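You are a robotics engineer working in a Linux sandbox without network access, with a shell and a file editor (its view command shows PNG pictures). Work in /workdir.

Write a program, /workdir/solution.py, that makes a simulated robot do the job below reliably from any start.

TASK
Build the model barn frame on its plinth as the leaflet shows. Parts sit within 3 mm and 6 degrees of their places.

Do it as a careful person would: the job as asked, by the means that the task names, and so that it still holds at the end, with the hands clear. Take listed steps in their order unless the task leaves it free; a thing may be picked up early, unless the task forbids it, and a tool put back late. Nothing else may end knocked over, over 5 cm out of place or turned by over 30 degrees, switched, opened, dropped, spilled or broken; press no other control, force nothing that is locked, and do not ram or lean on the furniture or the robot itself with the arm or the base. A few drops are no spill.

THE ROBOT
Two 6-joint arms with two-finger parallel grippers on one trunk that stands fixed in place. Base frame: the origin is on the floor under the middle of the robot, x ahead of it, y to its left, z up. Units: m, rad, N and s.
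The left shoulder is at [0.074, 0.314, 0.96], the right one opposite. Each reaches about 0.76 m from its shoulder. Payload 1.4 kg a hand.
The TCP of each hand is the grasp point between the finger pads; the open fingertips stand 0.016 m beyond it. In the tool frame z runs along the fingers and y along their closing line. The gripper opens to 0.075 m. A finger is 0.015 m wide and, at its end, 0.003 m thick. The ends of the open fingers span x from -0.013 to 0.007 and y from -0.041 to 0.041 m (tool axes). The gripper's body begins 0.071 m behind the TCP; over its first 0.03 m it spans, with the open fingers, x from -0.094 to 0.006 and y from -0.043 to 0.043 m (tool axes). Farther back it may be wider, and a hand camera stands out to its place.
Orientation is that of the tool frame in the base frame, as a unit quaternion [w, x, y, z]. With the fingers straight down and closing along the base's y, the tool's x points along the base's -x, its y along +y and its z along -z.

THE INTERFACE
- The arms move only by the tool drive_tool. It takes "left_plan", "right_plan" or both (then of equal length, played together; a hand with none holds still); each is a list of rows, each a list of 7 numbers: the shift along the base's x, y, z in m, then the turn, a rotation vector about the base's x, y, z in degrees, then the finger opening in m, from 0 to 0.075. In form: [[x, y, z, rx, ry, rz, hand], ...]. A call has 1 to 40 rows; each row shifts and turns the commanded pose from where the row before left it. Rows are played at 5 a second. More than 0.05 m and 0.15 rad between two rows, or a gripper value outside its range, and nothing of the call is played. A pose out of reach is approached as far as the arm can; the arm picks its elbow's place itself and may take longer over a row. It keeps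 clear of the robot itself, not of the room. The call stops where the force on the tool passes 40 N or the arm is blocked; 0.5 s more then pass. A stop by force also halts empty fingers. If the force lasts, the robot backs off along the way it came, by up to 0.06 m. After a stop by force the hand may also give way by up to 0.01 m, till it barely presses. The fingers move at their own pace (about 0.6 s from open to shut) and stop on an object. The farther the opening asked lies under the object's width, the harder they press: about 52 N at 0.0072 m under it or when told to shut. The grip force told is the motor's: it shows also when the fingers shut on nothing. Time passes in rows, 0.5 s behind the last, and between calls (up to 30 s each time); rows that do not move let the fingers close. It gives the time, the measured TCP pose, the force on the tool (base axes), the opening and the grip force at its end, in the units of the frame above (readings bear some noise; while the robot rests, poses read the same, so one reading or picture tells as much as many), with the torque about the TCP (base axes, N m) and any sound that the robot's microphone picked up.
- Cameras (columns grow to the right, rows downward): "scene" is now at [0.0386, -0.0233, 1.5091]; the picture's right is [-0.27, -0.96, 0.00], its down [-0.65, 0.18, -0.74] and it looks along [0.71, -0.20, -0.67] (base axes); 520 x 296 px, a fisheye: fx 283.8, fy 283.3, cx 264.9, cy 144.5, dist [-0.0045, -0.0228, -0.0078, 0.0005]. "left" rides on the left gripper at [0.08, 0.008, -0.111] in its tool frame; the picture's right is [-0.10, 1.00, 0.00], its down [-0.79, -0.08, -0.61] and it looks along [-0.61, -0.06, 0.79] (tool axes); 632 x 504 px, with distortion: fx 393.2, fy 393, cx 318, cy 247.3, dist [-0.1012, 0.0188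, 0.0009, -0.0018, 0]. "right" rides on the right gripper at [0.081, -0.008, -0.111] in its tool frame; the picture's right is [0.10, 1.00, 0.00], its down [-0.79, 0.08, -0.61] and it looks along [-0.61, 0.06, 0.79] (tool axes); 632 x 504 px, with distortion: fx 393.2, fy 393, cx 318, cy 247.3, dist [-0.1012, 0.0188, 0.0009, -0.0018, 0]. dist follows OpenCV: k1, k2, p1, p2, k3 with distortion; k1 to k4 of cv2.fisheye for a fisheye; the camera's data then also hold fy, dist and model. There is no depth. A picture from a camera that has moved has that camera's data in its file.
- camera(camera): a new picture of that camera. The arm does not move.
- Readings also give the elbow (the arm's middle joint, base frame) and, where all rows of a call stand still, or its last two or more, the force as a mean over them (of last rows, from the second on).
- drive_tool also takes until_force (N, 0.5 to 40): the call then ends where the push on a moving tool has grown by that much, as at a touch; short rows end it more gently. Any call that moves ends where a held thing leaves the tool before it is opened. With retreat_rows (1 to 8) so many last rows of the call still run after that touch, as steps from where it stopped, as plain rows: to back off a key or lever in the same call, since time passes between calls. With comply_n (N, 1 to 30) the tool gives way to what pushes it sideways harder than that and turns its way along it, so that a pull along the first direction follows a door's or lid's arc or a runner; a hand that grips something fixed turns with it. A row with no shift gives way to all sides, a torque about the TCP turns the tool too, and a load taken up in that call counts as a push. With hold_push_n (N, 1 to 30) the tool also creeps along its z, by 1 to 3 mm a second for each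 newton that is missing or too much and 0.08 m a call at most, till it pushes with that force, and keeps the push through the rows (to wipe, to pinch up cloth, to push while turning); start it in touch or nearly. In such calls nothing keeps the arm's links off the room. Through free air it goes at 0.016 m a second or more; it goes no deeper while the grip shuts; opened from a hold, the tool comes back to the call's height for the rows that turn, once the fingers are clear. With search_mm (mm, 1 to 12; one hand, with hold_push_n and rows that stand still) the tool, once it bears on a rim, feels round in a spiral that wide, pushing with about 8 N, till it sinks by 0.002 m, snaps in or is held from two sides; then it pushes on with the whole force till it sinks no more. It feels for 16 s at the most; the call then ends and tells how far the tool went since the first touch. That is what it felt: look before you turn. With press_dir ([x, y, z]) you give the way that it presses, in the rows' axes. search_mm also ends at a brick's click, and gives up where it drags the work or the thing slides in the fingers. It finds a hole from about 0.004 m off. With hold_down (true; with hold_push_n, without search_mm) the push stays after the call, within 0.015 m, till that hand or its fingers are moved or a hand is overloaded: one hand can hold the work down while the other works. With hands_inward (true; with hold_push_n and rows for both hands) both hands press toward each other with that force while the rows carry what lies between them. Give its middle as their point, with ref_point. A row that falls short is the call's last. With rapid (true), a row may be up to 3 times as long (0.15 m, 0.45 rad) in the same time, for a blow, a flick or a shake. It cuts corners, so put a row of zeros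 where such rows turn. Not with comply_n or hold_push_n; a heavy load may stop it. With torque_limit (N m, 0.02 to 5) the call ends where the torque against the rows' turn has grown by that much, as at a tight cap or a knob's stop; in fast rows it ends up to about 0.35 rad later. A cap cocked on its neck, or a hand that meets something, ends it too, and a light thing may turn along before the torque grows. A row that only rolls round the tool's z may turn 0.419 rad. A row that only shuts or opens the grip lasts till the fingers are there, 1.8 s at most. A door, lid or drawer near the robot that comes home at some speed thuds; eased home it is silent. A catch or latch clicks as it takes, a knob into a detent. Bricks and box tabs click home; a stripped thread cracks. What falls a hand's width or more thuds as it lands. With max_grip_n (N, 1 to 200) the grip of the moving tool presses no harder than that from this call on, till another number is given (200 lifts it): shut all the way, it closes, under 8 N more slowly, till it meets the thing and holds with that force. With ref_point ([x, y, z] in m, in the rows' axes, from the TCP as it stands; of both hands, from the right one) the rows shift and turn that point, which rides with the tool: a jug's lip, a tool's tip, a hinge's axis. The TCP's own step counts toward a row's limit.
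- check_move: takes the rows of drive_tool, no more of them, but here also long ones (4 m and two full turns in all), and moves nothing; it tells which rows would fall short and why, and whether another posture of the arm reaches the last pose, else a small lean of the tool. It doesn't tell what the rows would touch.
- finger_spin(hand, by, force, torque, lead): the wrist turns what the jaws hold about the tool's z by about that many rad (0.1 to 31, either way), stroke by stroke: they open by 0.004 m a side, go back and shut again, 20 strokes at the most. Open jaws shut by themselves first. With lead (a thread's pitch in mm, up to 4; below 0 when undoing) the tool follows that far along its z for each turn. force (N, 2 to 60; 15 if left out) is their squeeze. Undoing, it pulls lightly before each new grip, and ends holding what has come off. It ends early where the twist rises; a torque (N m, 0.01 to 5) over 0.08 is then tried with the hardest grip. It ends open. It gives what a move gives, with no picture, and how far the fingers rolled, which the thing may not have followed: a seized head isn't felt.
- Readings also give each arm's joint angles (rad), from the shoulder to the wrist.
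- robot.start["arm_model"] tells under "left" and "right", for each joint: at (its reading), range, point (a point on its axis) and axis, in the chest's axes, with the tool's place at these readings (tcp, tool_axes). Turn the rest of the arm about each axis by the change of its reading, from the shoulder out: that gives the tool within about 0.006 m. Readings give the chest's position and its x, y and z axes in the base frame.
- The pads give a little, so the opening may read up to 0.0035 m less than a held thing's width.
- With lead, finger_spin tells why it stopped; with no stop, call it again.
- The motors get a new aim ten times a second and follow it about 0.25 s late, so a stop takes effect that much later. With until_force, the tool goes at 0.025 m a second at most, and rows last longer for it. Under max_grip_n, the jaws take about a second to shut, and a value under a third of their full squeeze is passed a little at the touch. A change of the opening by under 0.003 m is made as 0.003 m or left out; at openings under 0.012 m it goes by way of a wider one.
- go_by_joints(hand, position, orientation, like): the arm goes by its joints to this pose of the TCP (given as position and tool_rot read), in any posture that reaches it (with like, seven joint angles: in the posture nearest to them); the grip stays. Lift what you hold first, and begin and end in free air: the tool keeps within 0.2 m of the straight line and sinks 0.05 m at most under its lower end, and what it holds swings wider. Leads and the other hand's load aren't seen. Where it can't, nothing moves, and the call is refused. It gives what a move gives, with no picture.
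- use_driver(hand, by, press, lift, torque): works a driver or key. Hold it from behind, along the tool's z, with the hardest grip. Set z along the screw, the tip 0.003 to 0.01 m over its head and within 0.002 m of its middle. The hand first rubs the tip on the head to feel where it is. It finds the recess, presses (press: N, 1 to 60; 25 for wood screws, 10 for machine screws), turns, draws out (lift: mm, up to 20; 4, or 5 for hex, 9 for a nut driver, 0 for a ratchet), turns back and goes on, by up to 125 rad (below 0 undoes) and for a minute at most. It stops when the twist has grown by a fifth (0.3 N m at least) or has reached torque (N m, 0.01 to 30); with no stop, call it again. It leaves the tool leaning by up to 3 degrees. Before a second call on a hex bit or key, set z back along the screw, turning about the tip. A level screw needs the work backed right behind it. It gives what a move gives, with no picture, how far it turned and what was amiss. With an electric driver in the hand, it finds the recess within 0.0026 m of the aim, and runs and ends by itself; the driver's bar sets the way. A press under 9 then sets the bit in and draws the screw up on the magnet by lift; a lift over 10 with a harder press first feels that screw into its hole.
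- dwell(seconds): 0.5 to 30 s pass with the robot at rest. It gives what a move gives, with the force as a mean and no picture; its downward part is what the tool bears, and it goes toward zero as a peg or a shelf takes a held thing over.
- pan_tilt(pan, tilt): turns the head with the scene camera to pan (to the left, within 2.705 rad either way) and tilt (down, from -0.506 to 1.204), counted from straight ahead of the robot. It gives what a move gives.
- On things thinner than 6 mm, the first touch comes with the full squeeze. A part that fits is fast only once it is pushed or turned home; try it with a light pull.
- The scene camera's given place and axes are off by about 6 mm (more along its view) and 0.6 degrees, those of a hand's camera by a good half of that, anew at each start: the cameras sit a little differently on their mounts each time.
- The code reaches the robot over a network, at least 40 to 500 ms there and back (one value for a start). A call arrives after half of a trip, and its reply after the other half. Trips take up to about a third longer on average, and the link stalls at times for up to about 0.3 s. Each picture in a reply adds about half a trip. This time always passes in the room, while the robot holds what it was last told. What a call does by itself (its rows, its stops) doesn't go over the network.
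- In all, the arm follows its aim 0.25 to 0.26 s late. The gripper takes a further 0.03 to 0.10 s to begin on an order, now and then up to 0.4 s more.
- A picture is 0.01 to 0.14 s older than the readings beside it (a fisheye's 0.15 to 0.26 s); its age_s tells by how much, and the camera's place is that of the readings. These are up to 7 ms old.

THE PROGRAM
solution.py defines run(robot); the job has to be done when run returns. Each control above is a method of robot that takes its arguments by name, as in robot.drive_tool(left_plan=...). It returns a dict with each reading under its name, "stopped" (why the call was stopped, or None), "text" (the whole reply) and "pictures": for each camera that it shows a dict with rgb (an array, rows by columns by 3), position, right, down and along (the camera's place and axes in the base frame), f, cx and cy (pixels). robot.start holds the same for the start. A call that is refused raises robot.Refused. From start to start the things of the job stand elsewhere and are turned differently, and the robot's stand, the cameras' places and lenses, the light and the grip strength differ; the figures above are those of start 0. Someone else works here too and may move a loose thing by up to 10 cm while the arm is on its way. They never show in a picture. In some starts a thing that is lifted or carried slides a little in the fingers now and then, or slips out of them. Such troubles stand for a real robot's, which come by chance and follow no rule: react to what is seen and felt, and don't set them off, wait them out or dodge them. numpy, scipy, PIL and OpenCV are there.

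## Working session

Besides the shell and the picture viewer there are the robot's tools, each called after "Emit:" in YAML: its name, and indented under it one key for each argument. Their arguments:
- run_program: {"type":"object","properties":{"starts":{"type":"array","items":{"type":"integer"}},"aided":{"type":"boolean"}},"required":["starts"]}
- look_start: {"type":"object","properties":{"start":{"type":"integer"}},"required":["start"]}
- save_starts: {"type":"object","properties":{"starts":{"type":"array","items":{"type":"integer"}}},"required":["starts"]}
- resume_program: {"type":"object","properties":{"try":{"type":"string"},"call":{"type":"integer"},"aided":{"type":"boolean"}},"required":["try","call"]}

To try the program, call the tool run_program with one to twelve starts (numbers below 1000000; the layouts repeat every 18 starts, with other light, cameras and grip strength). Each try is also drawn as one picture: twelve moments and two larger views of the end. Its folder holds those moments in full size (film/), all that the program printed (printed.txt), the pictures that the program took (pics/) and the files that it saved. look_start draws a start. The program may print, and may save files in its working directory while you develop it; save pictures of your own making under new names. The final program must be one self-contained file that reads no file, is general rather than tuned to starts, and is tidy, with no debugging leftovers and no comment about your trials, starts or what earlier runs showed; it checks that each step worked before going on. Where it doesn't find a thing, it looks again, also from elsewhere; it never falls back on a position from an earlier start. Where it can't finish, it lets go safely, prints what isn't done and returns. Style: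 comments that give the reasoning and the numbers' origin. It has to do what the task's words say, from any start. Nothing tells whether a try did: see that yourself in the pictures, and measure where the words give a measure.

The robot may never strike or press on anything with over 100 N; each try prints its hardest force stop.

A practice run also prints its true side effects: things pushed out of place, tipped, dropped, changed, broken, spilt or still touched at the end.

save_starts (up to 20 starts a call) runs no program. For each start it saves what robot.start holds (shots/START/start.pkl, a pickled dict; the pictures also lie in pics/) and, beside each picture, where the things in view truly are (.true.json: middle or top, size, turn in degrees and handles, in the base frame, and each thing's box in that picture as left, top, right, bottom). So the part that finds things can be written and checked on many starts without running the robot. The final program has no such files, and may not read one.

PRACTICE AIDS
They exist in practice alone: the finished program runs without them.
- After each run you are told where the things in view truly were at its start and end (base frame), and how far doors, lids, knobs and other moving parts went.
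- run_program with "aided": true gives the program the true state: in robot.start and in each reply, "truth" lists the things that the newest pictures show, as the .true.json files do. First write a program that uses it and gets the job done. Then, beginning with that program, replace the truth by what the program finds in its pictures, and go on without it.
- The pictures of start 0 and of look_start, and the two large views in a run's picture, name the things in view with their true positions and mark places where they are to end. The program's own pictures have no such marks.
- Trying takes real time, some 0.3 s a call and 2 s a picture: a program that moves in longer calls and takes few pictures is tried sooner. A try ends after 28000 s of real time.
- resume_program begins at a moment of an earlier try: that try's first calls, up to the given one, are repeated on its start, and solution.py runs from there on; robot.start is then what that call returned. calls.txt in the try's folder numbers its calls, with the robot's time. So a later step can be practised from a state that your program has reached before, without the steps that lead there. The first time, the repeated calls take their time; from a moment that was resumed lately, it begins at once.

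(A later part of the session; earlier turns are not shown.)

Emit:
run_program:
  starts: [5000,5001,5002,5003,5004,5005,5006,5007,5008,5009,5010,5011]

```text
start 5000: the program ran to its end; ended at 1239 s after 468 calls; force stops 0; side effects: none; picture: runs/031_start5000/film.png
truly, at the start (base frame, m): barn plinth middle [0.471, 0.12, 0.755], turned -84.0 degrees; barn post middle [0.328, 0.415, 0.805], turned -90.0 degrees; barn post middle [0.328, 0.36, 0.805], turned -90.0 degrees; barn post middle [0.328, 0.305, 0.805], turned -90.0 degrees; barn post middle [0.376, 0.415, 0.805], turned -90.0 degrees; barn post middle [0.376, 0.36, 0.805], turned -90.0 degrees; barn post middle [0.376, 0.305, 0.805], turned -90.0 degrees; wall plate middle [0.44, -0.064, 0.762], turned 0.0 degrees; wall plate middle [0.44, -0.108, 0.762], turned 0.0 degrees; roof truss middle [0.44, 0.36, 0.782], turned -90.0 degrees; roof truss middle [0.495, 0.36, 0.782], turned -90.0 degrees; roof truss middle [0.55, 0.36, 0.782], turned -90.0 degrees; roof purlin middle [0.44, -0.15, 0.765], turned 0.0 degrees; roof purlin middle [0.44, -0.19, 0.765], turned 0.0 degrees; ridge beam middle [0.44, -0.231, 0.768], turned 0.0 degrees; roof lantern middle [0.491, -0.283, 0.772], turned -153.0 degrees
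truly, at the end (base frame, m): barn plinth middle [0.338, 0.088, 0.755], turned -91.0 degrees; barn post middle [0.289, -0.007, 0.811], turned 179.0 degrees; barn post middle [0.386, 0.087, 0.811], turned 89.0 degrees; barn post middle [0.385, -0.009, 0.811], turned -91.0 degrees; barn post middle [0.291, 0.185, 0.811], turned 89.0 degrees; barn post middle [0.29, 0.089, 0.811], turned 89.0 degrees; barn post middle [0.388, 0.183, 0.811], turned 89.0 degrees; wall plate middle [0.29, 0.088, 0.855], turned 89.0 degrees; wall plate middle [0.387, 0.087, 0.855], turned 89.0 degrees; roof truss middle [0.338, -0.008, 0.894], turned 179.0 degrees; roof truss middle [0.339, 0.088, 0.894], turned 179.0 degrees; roof truss middle [0.34, 0.184, 0.894], turned 179.0 degrees; roof purlin middle [0.301, 0.089, 0.902], turned 89.0 degrees; roof purlin middle [0.377, 0.088, 0.902], turned 89.0 degrees; ridge beam middle [0.339, 0.089, 0.931], turned 89.0 degrees; roof lantern middle [0.338, 0.089, 0.957], turned -90.0 degrees
Setback: the plinth is not where it was
The frame is built.

start 5001: the program ran to its end; ended at 1362 s after 562 calls; force stops 0; side effects: none; picture: runs/031_start5001/film.png
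truly, at the start (base frame, m): barn plinth middle [0.508, 0.06, 0.755], turned 172.0 degrees; barn post middle [0.39, 0.365, 0.805], turned -94.0 degrees; barn post middle [0.386, 0.31, 0.805], turned -94.0 degrees; barn post middle [0.381, 0.256, 0.805], turned -94.0 degrees; barn post middle [0.438, 0.362, 0.805], turned -94.0 degrees; barn post middle [0.433, 0.307, 0.805], turned -94.0 degrees; barn post middle [0.429, 0.252, 0.805], turned -94.0 degrees; wall plate middle [0.478, -0.115, 0.762], turned 5.0 degrees; wall plate middle [0.482, -0.158, 0.762], turned 5.0 degrees; roof truss middle [0.497, 0.302, 0.782], turned -94.0 degrees; roof truss middle [0.552, 0.298, 0.782], turned -94.0 degrees; roof truss middle [0.607, 0.294, 0.782], turned -94.0 degrees; roof purlin middle [0.477, -0.19, 0.765], turned -177.0 degrees; roof purlin middle [0.49, -0.24, 0.765], turned 5.0 degrees; ridge beam middle [0.494, -0.281, 0.768], turned 5.0 degrees; roof lantern middle [0.419, -0.388, 0.754], turned 14.0 degrees
truly, at the end (base frame, m): barn plinth middle [0.391, 0.048, 0.755], turned 89.0 degrees; barn post middle [0.34, -0.047, 0.811], turned 179.0 degrees; barn post middle [0.439, 0.047, 0.811], turned -92.0 degrees; barn post middle [0.436, -0.049, 0.811], turned -91.0 degrees; barn post middle [0.345, 0.145, 0.811], turned -91.0 degrees; barn post middle [0.343, 0.049, 0.811], turned -91.0 degrees; barn post middle [0.441, 0.143, 0.811], turned -91.0 degrees; wall plate middle [0.343, 0.049, 0.855], turned 88.0 degrees; wall plate middle [0.439, 0.047, 0.855], turned 88.0 degrees; roof truss middle [0.389, -0.047, 0.894], turned 179.0 degrees; roof truss middle [0.391, 0.048, 0.894], turned 178.0 degrees; roof truss middle [0.394, 0.144, 0.894], turned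 179.0 degrees; roof purlin middle [0.429, 0.048, 0.902], turned -91.0 degrees; roof purlin middle [0.353, 0.048, 0.902], turned 89.0 degrees; ridge beam middle [0.391, 0.05, 0.931], turned 89.0 degrees; roof lantern middle [0.391, 0.05, 0.957], turned 88.0 degrees
Setback: the right arm stopped: stopped in row 8 (right hand): the held thing left the tool; the commanded pose is now the measured one
Setback: the right arm stopped: stopped in row 4 (right hand): the held thing left the tool; the commanded pose is now the measured one
The frame is built.

start 5002: the program ran to its end; ended at 1124 s after 486 calls; force stops 0; side effects: none; picture: runs/031_start5002/film.png
truly, at the start (base frame, m): barn plinth middle [0.494, 0.166, 0.755], turned -98.0 degrees; barn post middle [0.328, 0.465, 0.805], turned -90.0 degrees; barn post middle [0.328, 0.41, 0.805], turned -90.0 degrees; barn post middle [0.328, 0.355, 0.805], turned -90.0 degrees; barn post middle [0.376, 0.465, 0.805], turned -90.0 degrees; barn post middle [0.376, 0.41, 0.805], turned -90.0 degrees; barn post middle [0.376, 0.355, 0.805], turned -90.0 degrees; wall plate middle [0.422, -0.011, 0.762], turned -2.0 degrees; wall plate middle [0.421, -0.055, 0.762], turned -2.0 degrees; roof truss middle [0.44, 0.41, 0.782], turned -90.0 degrees; roof truss middle [0.495, 0.41, 0.782], turned -90.0 degrees; roof truss middle [0.55, 0.41, 0.782], turned -90.0 degrees; roof purlin middle [0.419, -0.097, 0.765], turned -2.0 degrees; roof purlin middle [0.418, -0.137, 0.765], turned -2.0 degrees; ridge beam middle [0.436, -0.262, 0.751], turned 178.0 degrees; roof lantern middle [0.477, -0.223, 0.772], turned 144.0 degrees
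truly, at the end (base frame, m): barn plinth middle [0.345, 0.163, 0.755], turned -98.0 degrees; barn post middle [0.406, 0.252, 0.811], turned 82.0 degrees; barn post middle [0.393, 0.157, 0.811], turned 83.0 degrees; barn post middle [0.38, 0.062, 0.811], turned 82.0 degrees; barn post middle [0.31, 0.265, 0.811], turned 83.0 degrees; barn post middle [0.297, 0.17, 0.811], turned 82.0 degrees; barn post middle [0.285, 0.075, 0.811], turned 82.0 degrees; wall plate middle [0.393, 0.156, 0.855], turned -98.0 degrees; wall plate middle [0.297, 0.169, 0.855], turned -98.0 degrees; roof truss middle [0.333, 0.068, 0.894], turned 173.0 degrees; roof truss middle [0.345, 0.163, 0.894], turned 173.0 degrees; roof truss middle [0.358, 0.259, 0.894], turned 172.0 degrees; roof purlin middle [0.383, 0.159, 0.902], turned -97.0 degrees; roof purlin middle [0.308, 0.168, 0.902], turned 82.0 degrees; ridge beam middle [0.345, 0.163, 0.931], turned -98.0 degrees; roof lantern middle [0.345, 0.163, 0.957], turned -97.0 degrees
Setback: the ridge is not where it was
The frame is built.

start 5003: the program ran to its end; ended at 1148 s after 466 calls; force stops 0; side effects: none; picture: runs/031_start5003/film.png
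truly, at the start (base frame, m): barn plinth middle [0.453, 0.129, 0.755], turned 27.0 degrees; barn post middle [0.33, 0.421, 0.805], turned -88.0 degrees; barn post middle [0.332, 0.366, 0.805], turned -88.0 degrees; barn post middle [0.334, 0.311, 0.805], turned -88.0 degrees; barn post middle [0.378, 0.423, 0.805], turned -88.0 degrees; barn post middle [0.38, 0.368, 0.805], turned -88.0 degrees; barn post middle [0.382, 0.313, 0.805], turned -88.0 degrees; wall plate middle [0.464, -0.062, 0.762], turned -6.0 degrees; wall plate middle [0.459, -0.106, 0.762], turned -6.0 degrees; roof truss middle [0.444, 0.37, 0.782], turned -88.0 degrees; roof truss middle [0.499, 0.372, 0.782], turned -88.0 degrees; roof truss middle [0.554, 0.374, 0.782], turned -88.0 degrees; roof purlin middle [0.454, -0.148, 0.765], turned -6.0 degrees; roof purlin middle [0.45, -0.188, 0.765], turned -6.0 degrees; ridge beam middle [0.502, -0.241, 0.764], turned 170.0 degrees; roof lantern middle [0.383, -0.283, 0.772], turned -101.0 degrees
truly, at the end (base frame, m): barn plinth middle [0.341, 0.115, 0.755], turned 82.0 degrees; barn post middle [0.401, 0.204, 0.811], turned 82.0 degrees; barn post middle [0.388, 0.109, 0.811], turned 82.0 degrees; barn post middle [0.375, 0.013, 0.811], turned 172.0 degrees; barn post middle [0.306, 0.217, 0.811], turned 82.0 degrees; barn post middle [0.293, 0.121, 0.811], turned 82.0 degrees; barn post middle [0.28, 0.026, 0.811], turned -8.0 degrees; wall plate middle [0.293, 0.121, 0.855], turned 82.0 degrees; wall plate middle [0.388, 0.108, 0.855], turned 82.0 degrees; roof truss middle [0.328, 0.02, 0.894], turned 172.0 degrees; roof truss middle [0.341, 0.115, 0.894], turned 172.0 degrees; roof truss middle [0.354, 0.211, 0.894], turned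 172.0 degrees; roof purlin middle [0.303, 0.12, 0.902], turned 83.0 degrees; roof purlin middle [0.378, 0.109, 0.902], turned 83.0 degrees; ridge beam middle [0.341, 0.115, 0.931], turned -97.0 degrees; roof lantern middle [0.341, 0.115, 0.957], turned -97.0 degrees
The frame is built.

start 5004: the program ran to its end; ended at 1241 s after 520 calls; force stops 0; side effects: none; picture: runs/031_start5004/film.png
truly, at the start (base frame, m): barn plinth middle [0.561, 0.108, 0.755], turned -97.0 degrees; barn post middle [0.433, 0.42, 0.805], turned -90.0 degrees; barn post middle [0.433, 0.365, 0.805], turned -90.0 degrees; barn post middle [0.432, 0.31, 0.805], turned -90.0 degrees; barn post middle [0.481, 0.419, 0.805], turned -90.0 degrees; barn post middle [0.481, 0.364, 0.805], turned -90.0 degrees; barn post middle [0.48, 0.309, 0.805], turned -90.0 degrees; wall plate middle [0.547, -0.069, 0.762], turned -4.0 degrees; wall plate middle [0.544, -0.113, 0.762], turned -4.0 degrees; roof truss middle [0.545, 0.364, 0.782], turned -90.0 degrees; roof truss middle [0.6, 0.364, 0.782], turned -90.0 degrees; roof truss middle [0.655, 0.364, 0.782], turned -90.0 degrees; roof purlin middle [0.542, -0.155, 0.765], turned -4.0 degrees; roof purlin middle [0.539, -0.195, 0.765], turned -4.0 degrees; ridge beam middle [0.536, -0.235, 0.768], turned -4.0 degrees; roof lantern middle [0.404, -0.279, 0.772], turned 14.0 degrees
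truly, at the end (base frame, m): barn plinth middle [0.437, 0.108, 0.755], turned -89.0 degrees; barn post middle [0.391, 0.011, 0.811], turned -89.0 degrees; barn post middle [0.485, 0.109, 0.811], turned 91.0 degrees; barn post middle [0.487, 0.013, 0.811], turned -89.0 degrees; barn post middle [0.388, 0.203, 0.811], turned -89.0 degrees; barn post middle [0.389, 0.107, 0.811], turned -89.0 degrees; barn post middle [0.484, 0.205, 0.811], turned 91.0 degrees; wall plate middle [0.389, 0.107, 0.855], turned 91.0 degrees; wall plate middle [0.486, 0.108, 0.855], turned 91.0 degrees; roof truss middle [0.439, 0.012, 0.894], turned -179.0 degrees; roof truss middle [0.438, 0.108, 0.894], turned 1.0 degrees; roof truss middle [0.436, 0.204, 0.894], turned -179.0 degrees; roof purlin middle [0.4, 0.107, 0.902], turned 91.0 degrees; roof purlin middle [0.476, 0.109, 0.902], turned 91.0 degrees; ridge beam middle [0.438, 0.108, 0.931], turned 91.0 degrees; roof lantern middle [0.438, 0.108, 0.957], turned 91.0 degrees
Setback: the left arm stopped: stopped in row 8 (left hand): the held thing left the tool; the commanded pose is now the measured one
Setback: the right arm stopped: stopped in row 11 (right hand): the held thing left the tool; the commanded pose is now the measured one
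The frame is built.

start 5005: the program ran to its end; ended at 998 s after 438 calls; force stops 0; side effects: none; picture: runs/031_start5005/film.png
truly, at the start (base frame, m): barn plinth middle [0.419, 0.022, 0.755], turned -99.0 degrees; barn post middle [0.278, 0.315, 0.805], turned -90.0 degrees; barn post middle [0.278, 0.26, 0.805], turned -90.0 degrees; barn post middle [0.278, 0.205, 0.805], turned -90.0 degrees; barn post middle [0.326, 0.315, 0.805], turned -90.0 degrees; barn post middle [0.326, 0.26, 0.805], turned -90.0 degrees; barn post middle [0.326, 0.205, 0.805], turned -90.0 degrees; wall plate middle [0.402, -0.168, 0.762], turned 3.0 degrees; wall plate middle [0.404, -0.212, 0.762], turned 3.0 degrees; roof truss middle [0.39, 0.26, 0.782], turned -90.0 degrees; roof truss middle [0.445, 0.26, 0.782], turned -90.0 degrees; roof truss middle [0.5, 0.26, 0.782], turned -90.0 degrees; roof purlin middle [0.406, -0.254, 0.765], turned 3.0 degrees; roof purlin middle [0.408, -0.294, 0.765], turned 3.0 degrees; ridge beam middle [0.41, -0.335, 0.768], turned 3.0 degrees; roof lantern middle [0.383, -0.393, 0.772], turned -163.0 degrees
truly, at the end (base frame, m): barn plinth middle [0.321, 0.008, 0.755], turned -99.0 degrees; barn post middle [0.369, 0.0, 0.811], turned 81.0 degrees; barn post middle [0.353, -0.094, 0.811], turned -9.0 degrees; barn post middle [0.258, -0.079, 0.811], turned -9.0 degrees; barn post middle [0.384, 0.095, 0.811], turned 81.0 degrees; barn post middle [0.274, 0.016, 0.811], turned -99.0 degrees; barn post middle [0.289, 0.111, 0.811], turned -99.0 degrees; wall plate middle [0.274, 0.016, 0.855], turned 81.0 degrees; wall plate middle [0.369, 0.001, 0.855], turned 81.0 degrees; roof truss middle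 [0.306, -0.087, 0.894], turned 171.0 degrees; roof truss middle [0.322, 0.008, 0.894], turned 171.0 degrees; roof truss middle [0.337, 0.103, 0.894], turned 171.0 degrees; roof purlin middle [0.284, 0.013, 0.902], turned 81.0 degrees; roof purlin middle [0.359, 0.003, 0.902], turned 81.0 degrees; ridge beam middle [0.322, 0.008, 0.931], turned 81.0 degrees; roof lantern middle [0.321, 0.008, 0.957], turned 81.0 degrees
The frame is built.

start 5006: the program ran to its end; ended at 1225 s after 513 calls; force stops 0; side effects: none; picture: runs/031_start5006/film.png
truly, at the start (base frame, m): barn plinth middle [0.613, 0.113, 0.755], turned -84.0 degrees; barn post middle [0.445, 0.422, 0.805], turned -91.0 degrees; barn post middle [0.444, 0.367, 0.805], turned -91.0 degrees; barn post middle [0.443, 0.312, 0.805], turned -91.0 degrees; barn post middle [0.493, 0.421, 0.805], turned -91.0 degrees; barn post middle [0.492, 0.366, 0.805], turned -91.0 degrees; barn post middle [0.491, 0.311, 0.805], turned -91.0 degrees; wall plate middle [0.53, -0.066, 0.762], turned -3.0 degrees; wall plate middle [0.527, -0.11, 0.762], turned -3.0 degrees; roof truss middle [0.556, 0.364, 0.782], turned -91.0 degrees; roof truss middle [0.611, 0.363, 0.782], turned -91.0 degrees; roof truss middle [0.666, 0.362, 0.782], turned -91.0 degrees; roof purlin middle [0.496, -0.137, 0.765], turned -3.0 degrees; roof purlin middle [0.522, -0.192, 0.765], turned -3.0 degrees; ridge beam middle [0.52, -0.232, 0.768], turned -3.0 degrees; roof lantern middle [0.552, -0.341, 0.754], turned -5.0 degrees
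truly, at the end (base frame, m): barn plinth middle [0.445, 0.113, 0.755], turned -91.0 degrees; barn post middle [0.495, 0.208, 0.811], turned 89.0 degrees; barn post middle [0.491, 0.016, 0.811], turned -91.0 degrees; barn post middle [0.399, 0.21, 0.811], turned -91.0 degrees; barn post middle [0.397, 0.114, 0.811], turned -91.0 degrees; barn post middle [0.395, 0.018, 0.811], turned -91.0 degrees; wall plate middle [0.493, 0.112, 0.855], turned -91.0 degrees; wall plate middle [0.397, 0.114, 0.855], turned 89.0 degrees; roof truss middle [0.443, 0.018, 0.894], turned 179.0 degrees; roof truss middle [0.445, 0.114, 0.894], turned 179.0 degrees; roof truss middle [0.447, 0.21, 0.894], turned 179.0 degrees; roof purlin middle [0.407, 0.113, 0.902], turned 89.0 degrees; roof purlin middle [0.483, 0.113, 0.902], turned 89.0 degrees; ridge beam middle [0.445, 0.113, 0.931], turned 89.0 degrees; roof lantern middle [0.445, 0.114, 0.957], turned 89.0 degrees; post and truss board middle [0.557, 0.364, 0.752], turned -91.0 degrees
Setback: the right arm stopped: stopped in row 6 (right hand): the held thing left the tool; the commanded pose is now the measured one
The frame is built.

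start 5007: the program ran to its end; ended at 990 s after 462 calls; force stops 0; side effects: none; picture: runs/031_start5007/film.png
truly, at the start (base frame, m): barn plinth middle [0.559, 0.012, 0.755], turned -76.0 degrees; barn post middle [0.437, 0.327, 0.805], turned -93.0 degrees; barn post middle [0.434, 0.272, 0.805], turned -93.0 degrees; barn post middle [0.431, 0.218, 0.805], turned -93.0 degrees; barn post middle [0.485, 0.325, 0.805], turned -93.0 degrees; barn post middle [0.482, 0.27, 0.805], turned -93.0 degrees; barn post middle [0.479, 0.215, 0.805], turned -93.0 degrees; wall plate middle [0.54, -0.164, 0.762], turned 0.0 degrees; wall plate middle [0.54, -0.208, 0.762], turned 0.0 degrees; roof truss middle [0.546, 0.267, 0.782], turned -93.0 degrees; roof truss middle [0.601, 0.264, 0.782], turned -93.0 degrees; roof truss middle [0.656, 0.261, 0.782], turned -93.0 degrees; roof purlin middle [0.54, -0.25, 0.765], turned 0.0 degrees; roof purlin middle [0.54, -0.29, 0.765], turned 0.0 degrees; ridge beam middle [0.54, -0.331, 0.768], turned 0.0 degrees; roof lantern middle [0.569, -0.403, 0.772], turned -96.0 degrees
truly, at the end (base frame, m): barn plinth middle [0.441, -0.004, 0.755], turned -91.0 degrees; barn post middle [0.489, -0.005, 0.811], turned -91.0 degrees; barn post middle [0.487, -0.101, 0.811], turned -91.0 degrees; barn post middle [0.391, -0.099, 0.811], turned 179.0 degrees; barn post middle [0.393, -0.003, 0.811], turned -91.0 degrees; barn post middle [0.491, 0.091, 0.811], turned -91.0 degrees; barn post middle [0.395, 0.093, 0.811], turned -91.0 degrees; wall plate middle [0.393, -0.003, 0.855], turned 89.0 degrees; wall plate middle [0.489, -0.005, 0.855], turned 89.0 degrees; roof truss middle [0.44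, -0.1, 0.894], turned 179.0 degrees; roof truss middle [0.441, -0.004, 0.894], turned 179.0 degrees; roof truss middle [0.443, 0.092, 0.894], turned 179.0 degrees; roof purlin middle [0.403, -0.003, 0.902], turned 89.0 degrees; roof purlin middle [0.48, -0.004, 0.902], turned 89.0 degrees; ridge beam middle [0.441, -0.004, 0.931], turned 89.0 degrees; roof lantern middle [0.441, -0.004, 0.957], turned -91.0 degrees
The frame is built.

start 5008: the program ran to its end; ended at 1188 s after 487 calls; force stops 0; side effects: none; picture: runs/031_start5008/film.png
truly, at the start (base frame, m): barn plinth middle [0.481, 0.158, 0.755], turned -86.0 degrees; barn post middle [0.335, 0.468, 0.805], turned -90.0 degrees; barn post middle [0.335, 0.413, 0.805], turned -90.0 degrees; barn post middle [0.336, 0.358, 0.805], turned -90.0 degrees; barn post middle [0.383, 0.469, 0.805], turned -90.0 degrees; barn post middle [0.383, 0.414, 0.805], turned -90.0 degrees; barn post middle [0.384, 0.359, 0.805], turned -90.0 degrees; wall plate middle [0.446, -0.015, 0.762], turned 5.0 degrees; wall plate middle [0.45, -0.059, 0.762], turned 5.0 degrees; roof truss middle [0.447, 0.414, 0.782], turned -90.0 degrees; roof truss middle [0.502, 0.414, 0.782], turned -90.0 degrees; roof truss middle [0.557, 0.414, 0.782], turned -90.0 degrees; roof purlin middle [0.453, -0.101, 0.765], turned 5.0 degrees; roof purlin middle [0.457, -0.141, 0.765], turned 5.0 degrees; ridge beam middle [0.46, -0.181, 0.768], turned 5.0 degrees; roof lantern middle [0.432, -0.223, 0.772], turned -100.0 degrees
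truly, at the end (base frame, m): barn plinth middle [0.349, 0.147, 0.755], turned -93.0 degrees; barn post middle [0.402, 0.24, 0.811], turned 87.0 degrees; barn post middle [0.397, 0.145, 0.811], turned 87.0 degrees; barn post middle [0.393, 0.049, 0.811], turned 87.0 degrees; barn post middle [0.306, 0.245, 0.811], turned 87.0 degrees; barn post middle [0.301, 0.149, 0.811], turned 87.0 degrees; barn post middle [0.296, 0.053, 0.811], turned 87.0 degrees; wall plate middle [0.398, 0.144, 0.855], turned -93.0 degrees; wall plate middle [0.301, 0.149, 0.855], turned 87.0 degrees; roof truss middle [0.345, 0.051, 0.894], turned 177.0 degrees; roof truss middle [0.35, 0.147, 0.894], turned 177.0 degrees; roof truss middle [0.354, 0.243, 0.894], turned 177.0 degrees; roof purlin middle [0.312, 0.148, 0.902], turned 87.0 degrees; roof purlin middle [0.388, 0.145, 0.902], turned 87.0 degrees; ridge beam middle [0.35, 0.147, 0.931], turned 87.0 degrees; roof lantern middle [0.35, 0.147, 0.957], turned -93.0 degrees
Setback: the right arm stopped: stopped in row 9 (right hand): the held thing left the tool; the commanded pose is now the measured one
The frame is built.

start 5009: the program ran to its end; ended at 1060 s after 473 calls; force stops 0; side effects: none; picture: runs/031_start5009/film.png
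truly, at the start (base frame, m): barn plinth middle [0.508, 0.025, 0.755], turned 147.0 degrees; barn post middle [0.378, 0.315, 0.805], turned -90.0 degrees; barn post middle [0.378, 0.26, 0.805], turned -90.0 degrees; barn post middle [0.378, 0.205, 0.805], turned -90.0 degrees; barn post middle [0.426, 0.315, 0.805], turned -90.0 degrees; barn post middle [0.426, 0.26, 0.805], turned -90.0 degrees; barn post middle [0.426, 0.205, 0.805], turned -90.0 degrees; wall plate middle [0.49, -0.164, 0.762], turned 0.0 degrees; wall plate middle [0.49, -0.208, 0.762], turned 0.0 degrees; roof truss middle [0.49, 0.26, 0.782], turned -90.0 degrees; roof truss middle [0.545, 0.26, 0.782], turned -90.0 degrees; roof truss middle [0.6, 0.26, 0.782], turned -90.0 degrees; roof purlin middle [0.49, -0.25, 0.765], turned 0.0 degrees; roof purlin middle [0.49, -0.29, 0.765], turned 0.0 degrees; ridge beam middle [0.49, -0.331, 0.768], turned 0.0 degrees; roof lantern middle [0.372, -0.436, 0.754], turned 149.0 degrees
truly, at the end (base frame, m): barn plinth middle [0.395, 0.013, 0.755], turned 100.0 degrees; barn post middle [0.459, -0.073, 0.811], turned 100.0 degrees; barn post middle [0.364, -0.09, 0.811], turned -170.0 degrees; barn post middle [0.348, 0.005, 0.811], turned -170.0 degrees; barn post middle [0.331, 0.099, 0.811], turned 10.0 degrees; wall plate middle [0.348, 0.005, 0.855], turned 100.0 degrees; wall plate middle [0.443, 0.021, 0.855], turned 100.0 degrees; roof truss middle [0.412, -0.082, 0.894], turned -170.0 degrees; roof truss middle [0.395, 0.013, 0.894], turned -170.0 degrees; roof truss middle [0.379, 0.108, 0.894], turned -170.0 degrees; roof purlin middle [0.358, 0.005, 0.902], turned 100.0 degrees; roof purlin middle [0.433, 0.019, 0.902], turned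 100.0 degrees; ridge beam middle [0.396, 0.012, 0.931], turned 100.0 degrees; roof lantern middle [0.396, 0.012, 0.957], turned -81.0 degrees; post and truss board middle [0.49, 0.26, 0.752], turned -90.0 degrees; beam board middle [0.49, -0.275, 0.748], turned -90.0 degrees
Setback: the plinth is not where it was
The frame is built.

start 5010: the program ran to its end; ended at 1165 s after 517 calls; force stops 0; side effects: none; picture: runs/031_start5010/film.png
truly, at the start (base frame, m): barn plinth middle [0.573, -0.042, 0.755], turned -92.0 degrees; barn post middle [0.428, 0.265, 0.805], turned -90.0 degrees; barn post middle [0.428, 0.21, 0.805], turned -90.0 degrees; barn post middle [0.428, 0.155, 0.805], turned -90.0 degrees; barn post middle [0.476, 0.265, 0.805], turned -90.0 degrees; barn post middle [0.476, 0.21, 0.805], turned -90.0 degrees; barn post middle [0.476, 0.155, 0.805], turned -90.0 degrees; wall plate middle [0.54, -0.214, 0.762], turned 0.0 degrees; wall plate middle [0.54, -0.258, 0.762], turned 0.0 degrees; roof truss middle [0.54, 0.21, 0.782], turned -90.0 degrees; roof truss middle [0.595, 0.21, 0.782], turned -90.0 degrees; roof truss middle [0.65, 0.21, 0.782], turned -90.0 degrees; roof purlin middle [0.54, -0.3, 0.765], turned 0.0 degrees; roof purlin middle [0.54, -0.34, 0.765], turned 0.0 degrees; ridge beam middle [0.54, -0.381, 0.768], turned 0.0 degrees; roof lantern middle [0.509, -0.49, 0.754], turned 163.0 degrees
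truly, at the end (base frame, m): barn plinth middle [0.446, -0.045, 0.755], turned -93.0 degrees; barn post middle [0.49, -0.143, 0.811], turned -93.0 degrees; barn post middle [0.494, -0.047, 0.811], turned -93.0 degrees; barn post middle [0.394, -0.139, 0.811], turned 177.0 degrees; barn post middle [0.498, 0.049, 0.811], turned -93.0 degrees; barn post middle [0.398, -0.043, 0.811], turned -93.0 degrees; barn post middle [0.402, 0.053, 0.811], turned -93.0 degrees; wall plate middle [0.398, -0.043, 0.855], turned 88.0 degrees; wall plate middle [0.494, -0.047, 0.855], turned 87.0 degrees; roof truss middle [0.442, -0.141, 0.894], turned 177.0 degrees; roof truss middle [0.446, -0.045, 0.894], turned 178.0 degrees; roof truss middle [0.45, 0.051, 0.894], turned 177.0 degrees; roof purlin middle [0.484, -0.045, 0.902], turned 88.0 degrees; roof purlin middle [0.408, -0.043, 0.902], turned 88.0 degrees; ridge beam middle [0.446, -0.045, 0.931], turned 88.0 degrees; roof lantern middle [0.447, -0.045, 0.957], turned -92.0 degrees
The frame is built.

start 5011: the program ran to its end; ended at 1043 s after 466 calls; force stops 0; side effects: none; picture: runs/031_start5011/film.png
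truly, at the start (base frame, m): barn plinth middle [0.61, 0.012, 0.755], turned -89.0 degrees; barn post middle [0.437, 0.32, 0.805], turned -94.0 degrees; barn post middle [0.433, 0.266, 0.805], turned -94.0 degrees; barn post middle [0.428, 0.211, 0.805], turned -94.0 degrees; barn post middle [0.485, 0.317, 0.805], turned -94.0 degrees; barn post middle [0.48, 0.262, 0.805], turned -94.0 degrees; barn post middle [0.476, 0.207, 0.805], turned -94.0 degrees; wall plate middle [0.547, -0.167, 0.762], turned 1.0 degrees; wall plate middle [0.548, -0.211, 0.762], turned 1.0 degrees; roof truss middle [0.544, 0.257, 0.782], turned -94.0 degrees; roof truss middle [0.599, 0.253, 0.782], turned -94.0 degrees; roof truss middle [0.654, 0.248, 0.782], turned -94.0 degrees; roof purlin middle [0.548, -0.253, 0.765], turned 1.0 degrees; roof purlin middle [0.549, -0.293, 0.765], turned 1.0 degrees; ridge beam middle [0.549, -0.334, 0.768], turned 1.0 degrees; roof lantern middle [0.475, -0.438, 0.754], turned 1.0 degrees
truly, at the end (base frame, m): barn plinth middle [0.445, -0.008, 0.755], turned -88.0 degrees; barn post middle [0.493, -0.006, 0.811], turned -88.0 degrees; barn post middle [0.496, -0.102, 0.811], turned -178.0 degrees; barn post middle [0.4, -0.105, 0.811], turned -178.0 degrees; barn post middle [0.397, -0.009, 0.811], turned -88.0 degrees; barn post middle [0.491, 0.09, 0.811], turned -88.0 degrees; barn post middle [0.395, 0.087, 0.811], turned 92.0 degrees; wall plate middle [0.398, -0.009, 0.855], turned 92.0 degrees; wall plate middle [0.494, -0.006, 0.855], turned 92.0 degrees; roof truss middle [0.449, -0.104, 0.894], turned -178.0 degrees; roof truss middle [0.446, -0.007, 0.894], turned -178.0 degrees; roof truss middle [0.443, 0.088, 0.894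], turned -179.0 degrees; roof purlin middle [0.408, -0.009, 0.902], turned 92.0 degrees; roof purlin middle [0.484, -0.007, 0.902], turned 92.0 degrees; ridge beam middle [0.446, -0.008, 0.931], turned 92.0 degrees; roof lantern middle [0.446, -0.008, 0.957], turned 92.0 degrees
The frame is built.
```

```bash
cd /workdir; ls runs/031_start5009 runs/031_start5009/film; tail -3 runs/031_start5009/calls.txt | cut -c1-200; cat runs/031_start5009/printed.txt | head
```

```text
runs/031_start5009:
calls.txt
film
film.png
pics
printed.txt
solution.py

runs/031_start5009/film:
00_0s.png
01_47s.png
02_83s.png
03_116s.png
04_175s.png
05_249s.png
06_359s.png
07_502s.png
08_690s.png
09_812s.png
10_949s.png
11_1060s.png
471 1054.6 s drive_tool
472 1054.7 s camera
473 1060.4 s drive_tool
Setback: the plinth is not where it was
The frame is built.
```

View /workdir/runs/031_start5009/film.png

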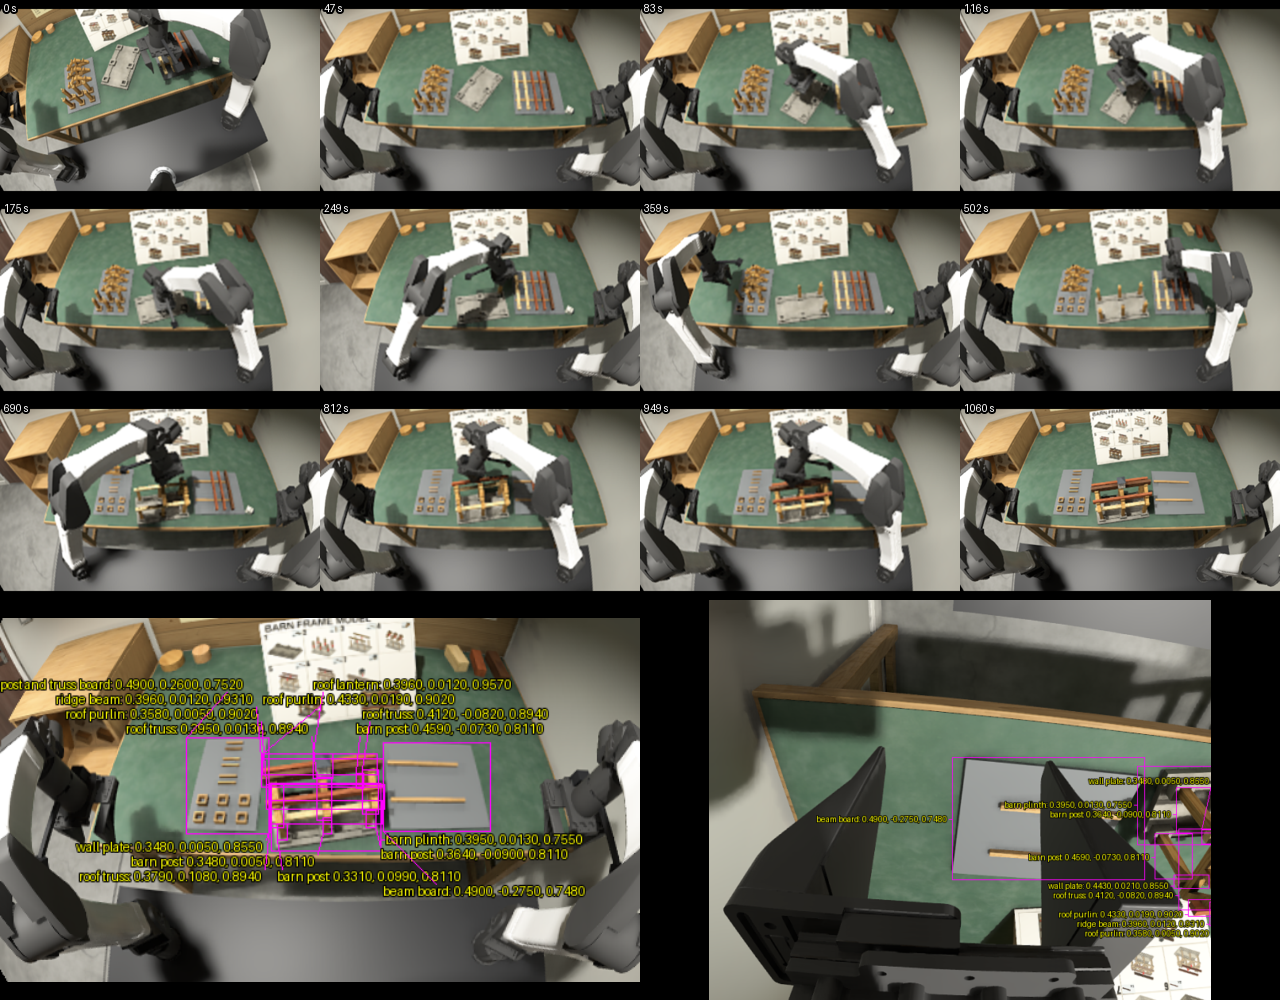

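```bash
cd /workdir; md5sum solution.py final_v13.py; wc -l solution.py; ls runs | tail -15; grep -n "open(\|np.load\|imread\|imwrite\|pickle\|truth" solution.py | head
```

```text
2c51624ec31f722b86033559d333a134  solution.py
2c51624ec31f722b86033559d333a134  final_v13.py
2061 solution.py
030_start435
030_start436
030_start437
031_start5000
031_start5001
031_start5002
031_start5003
031_start5004
031_start5005
031_start5006
031_start5007
031_start5008
031_start5009
031_start5010
031_start5011
```

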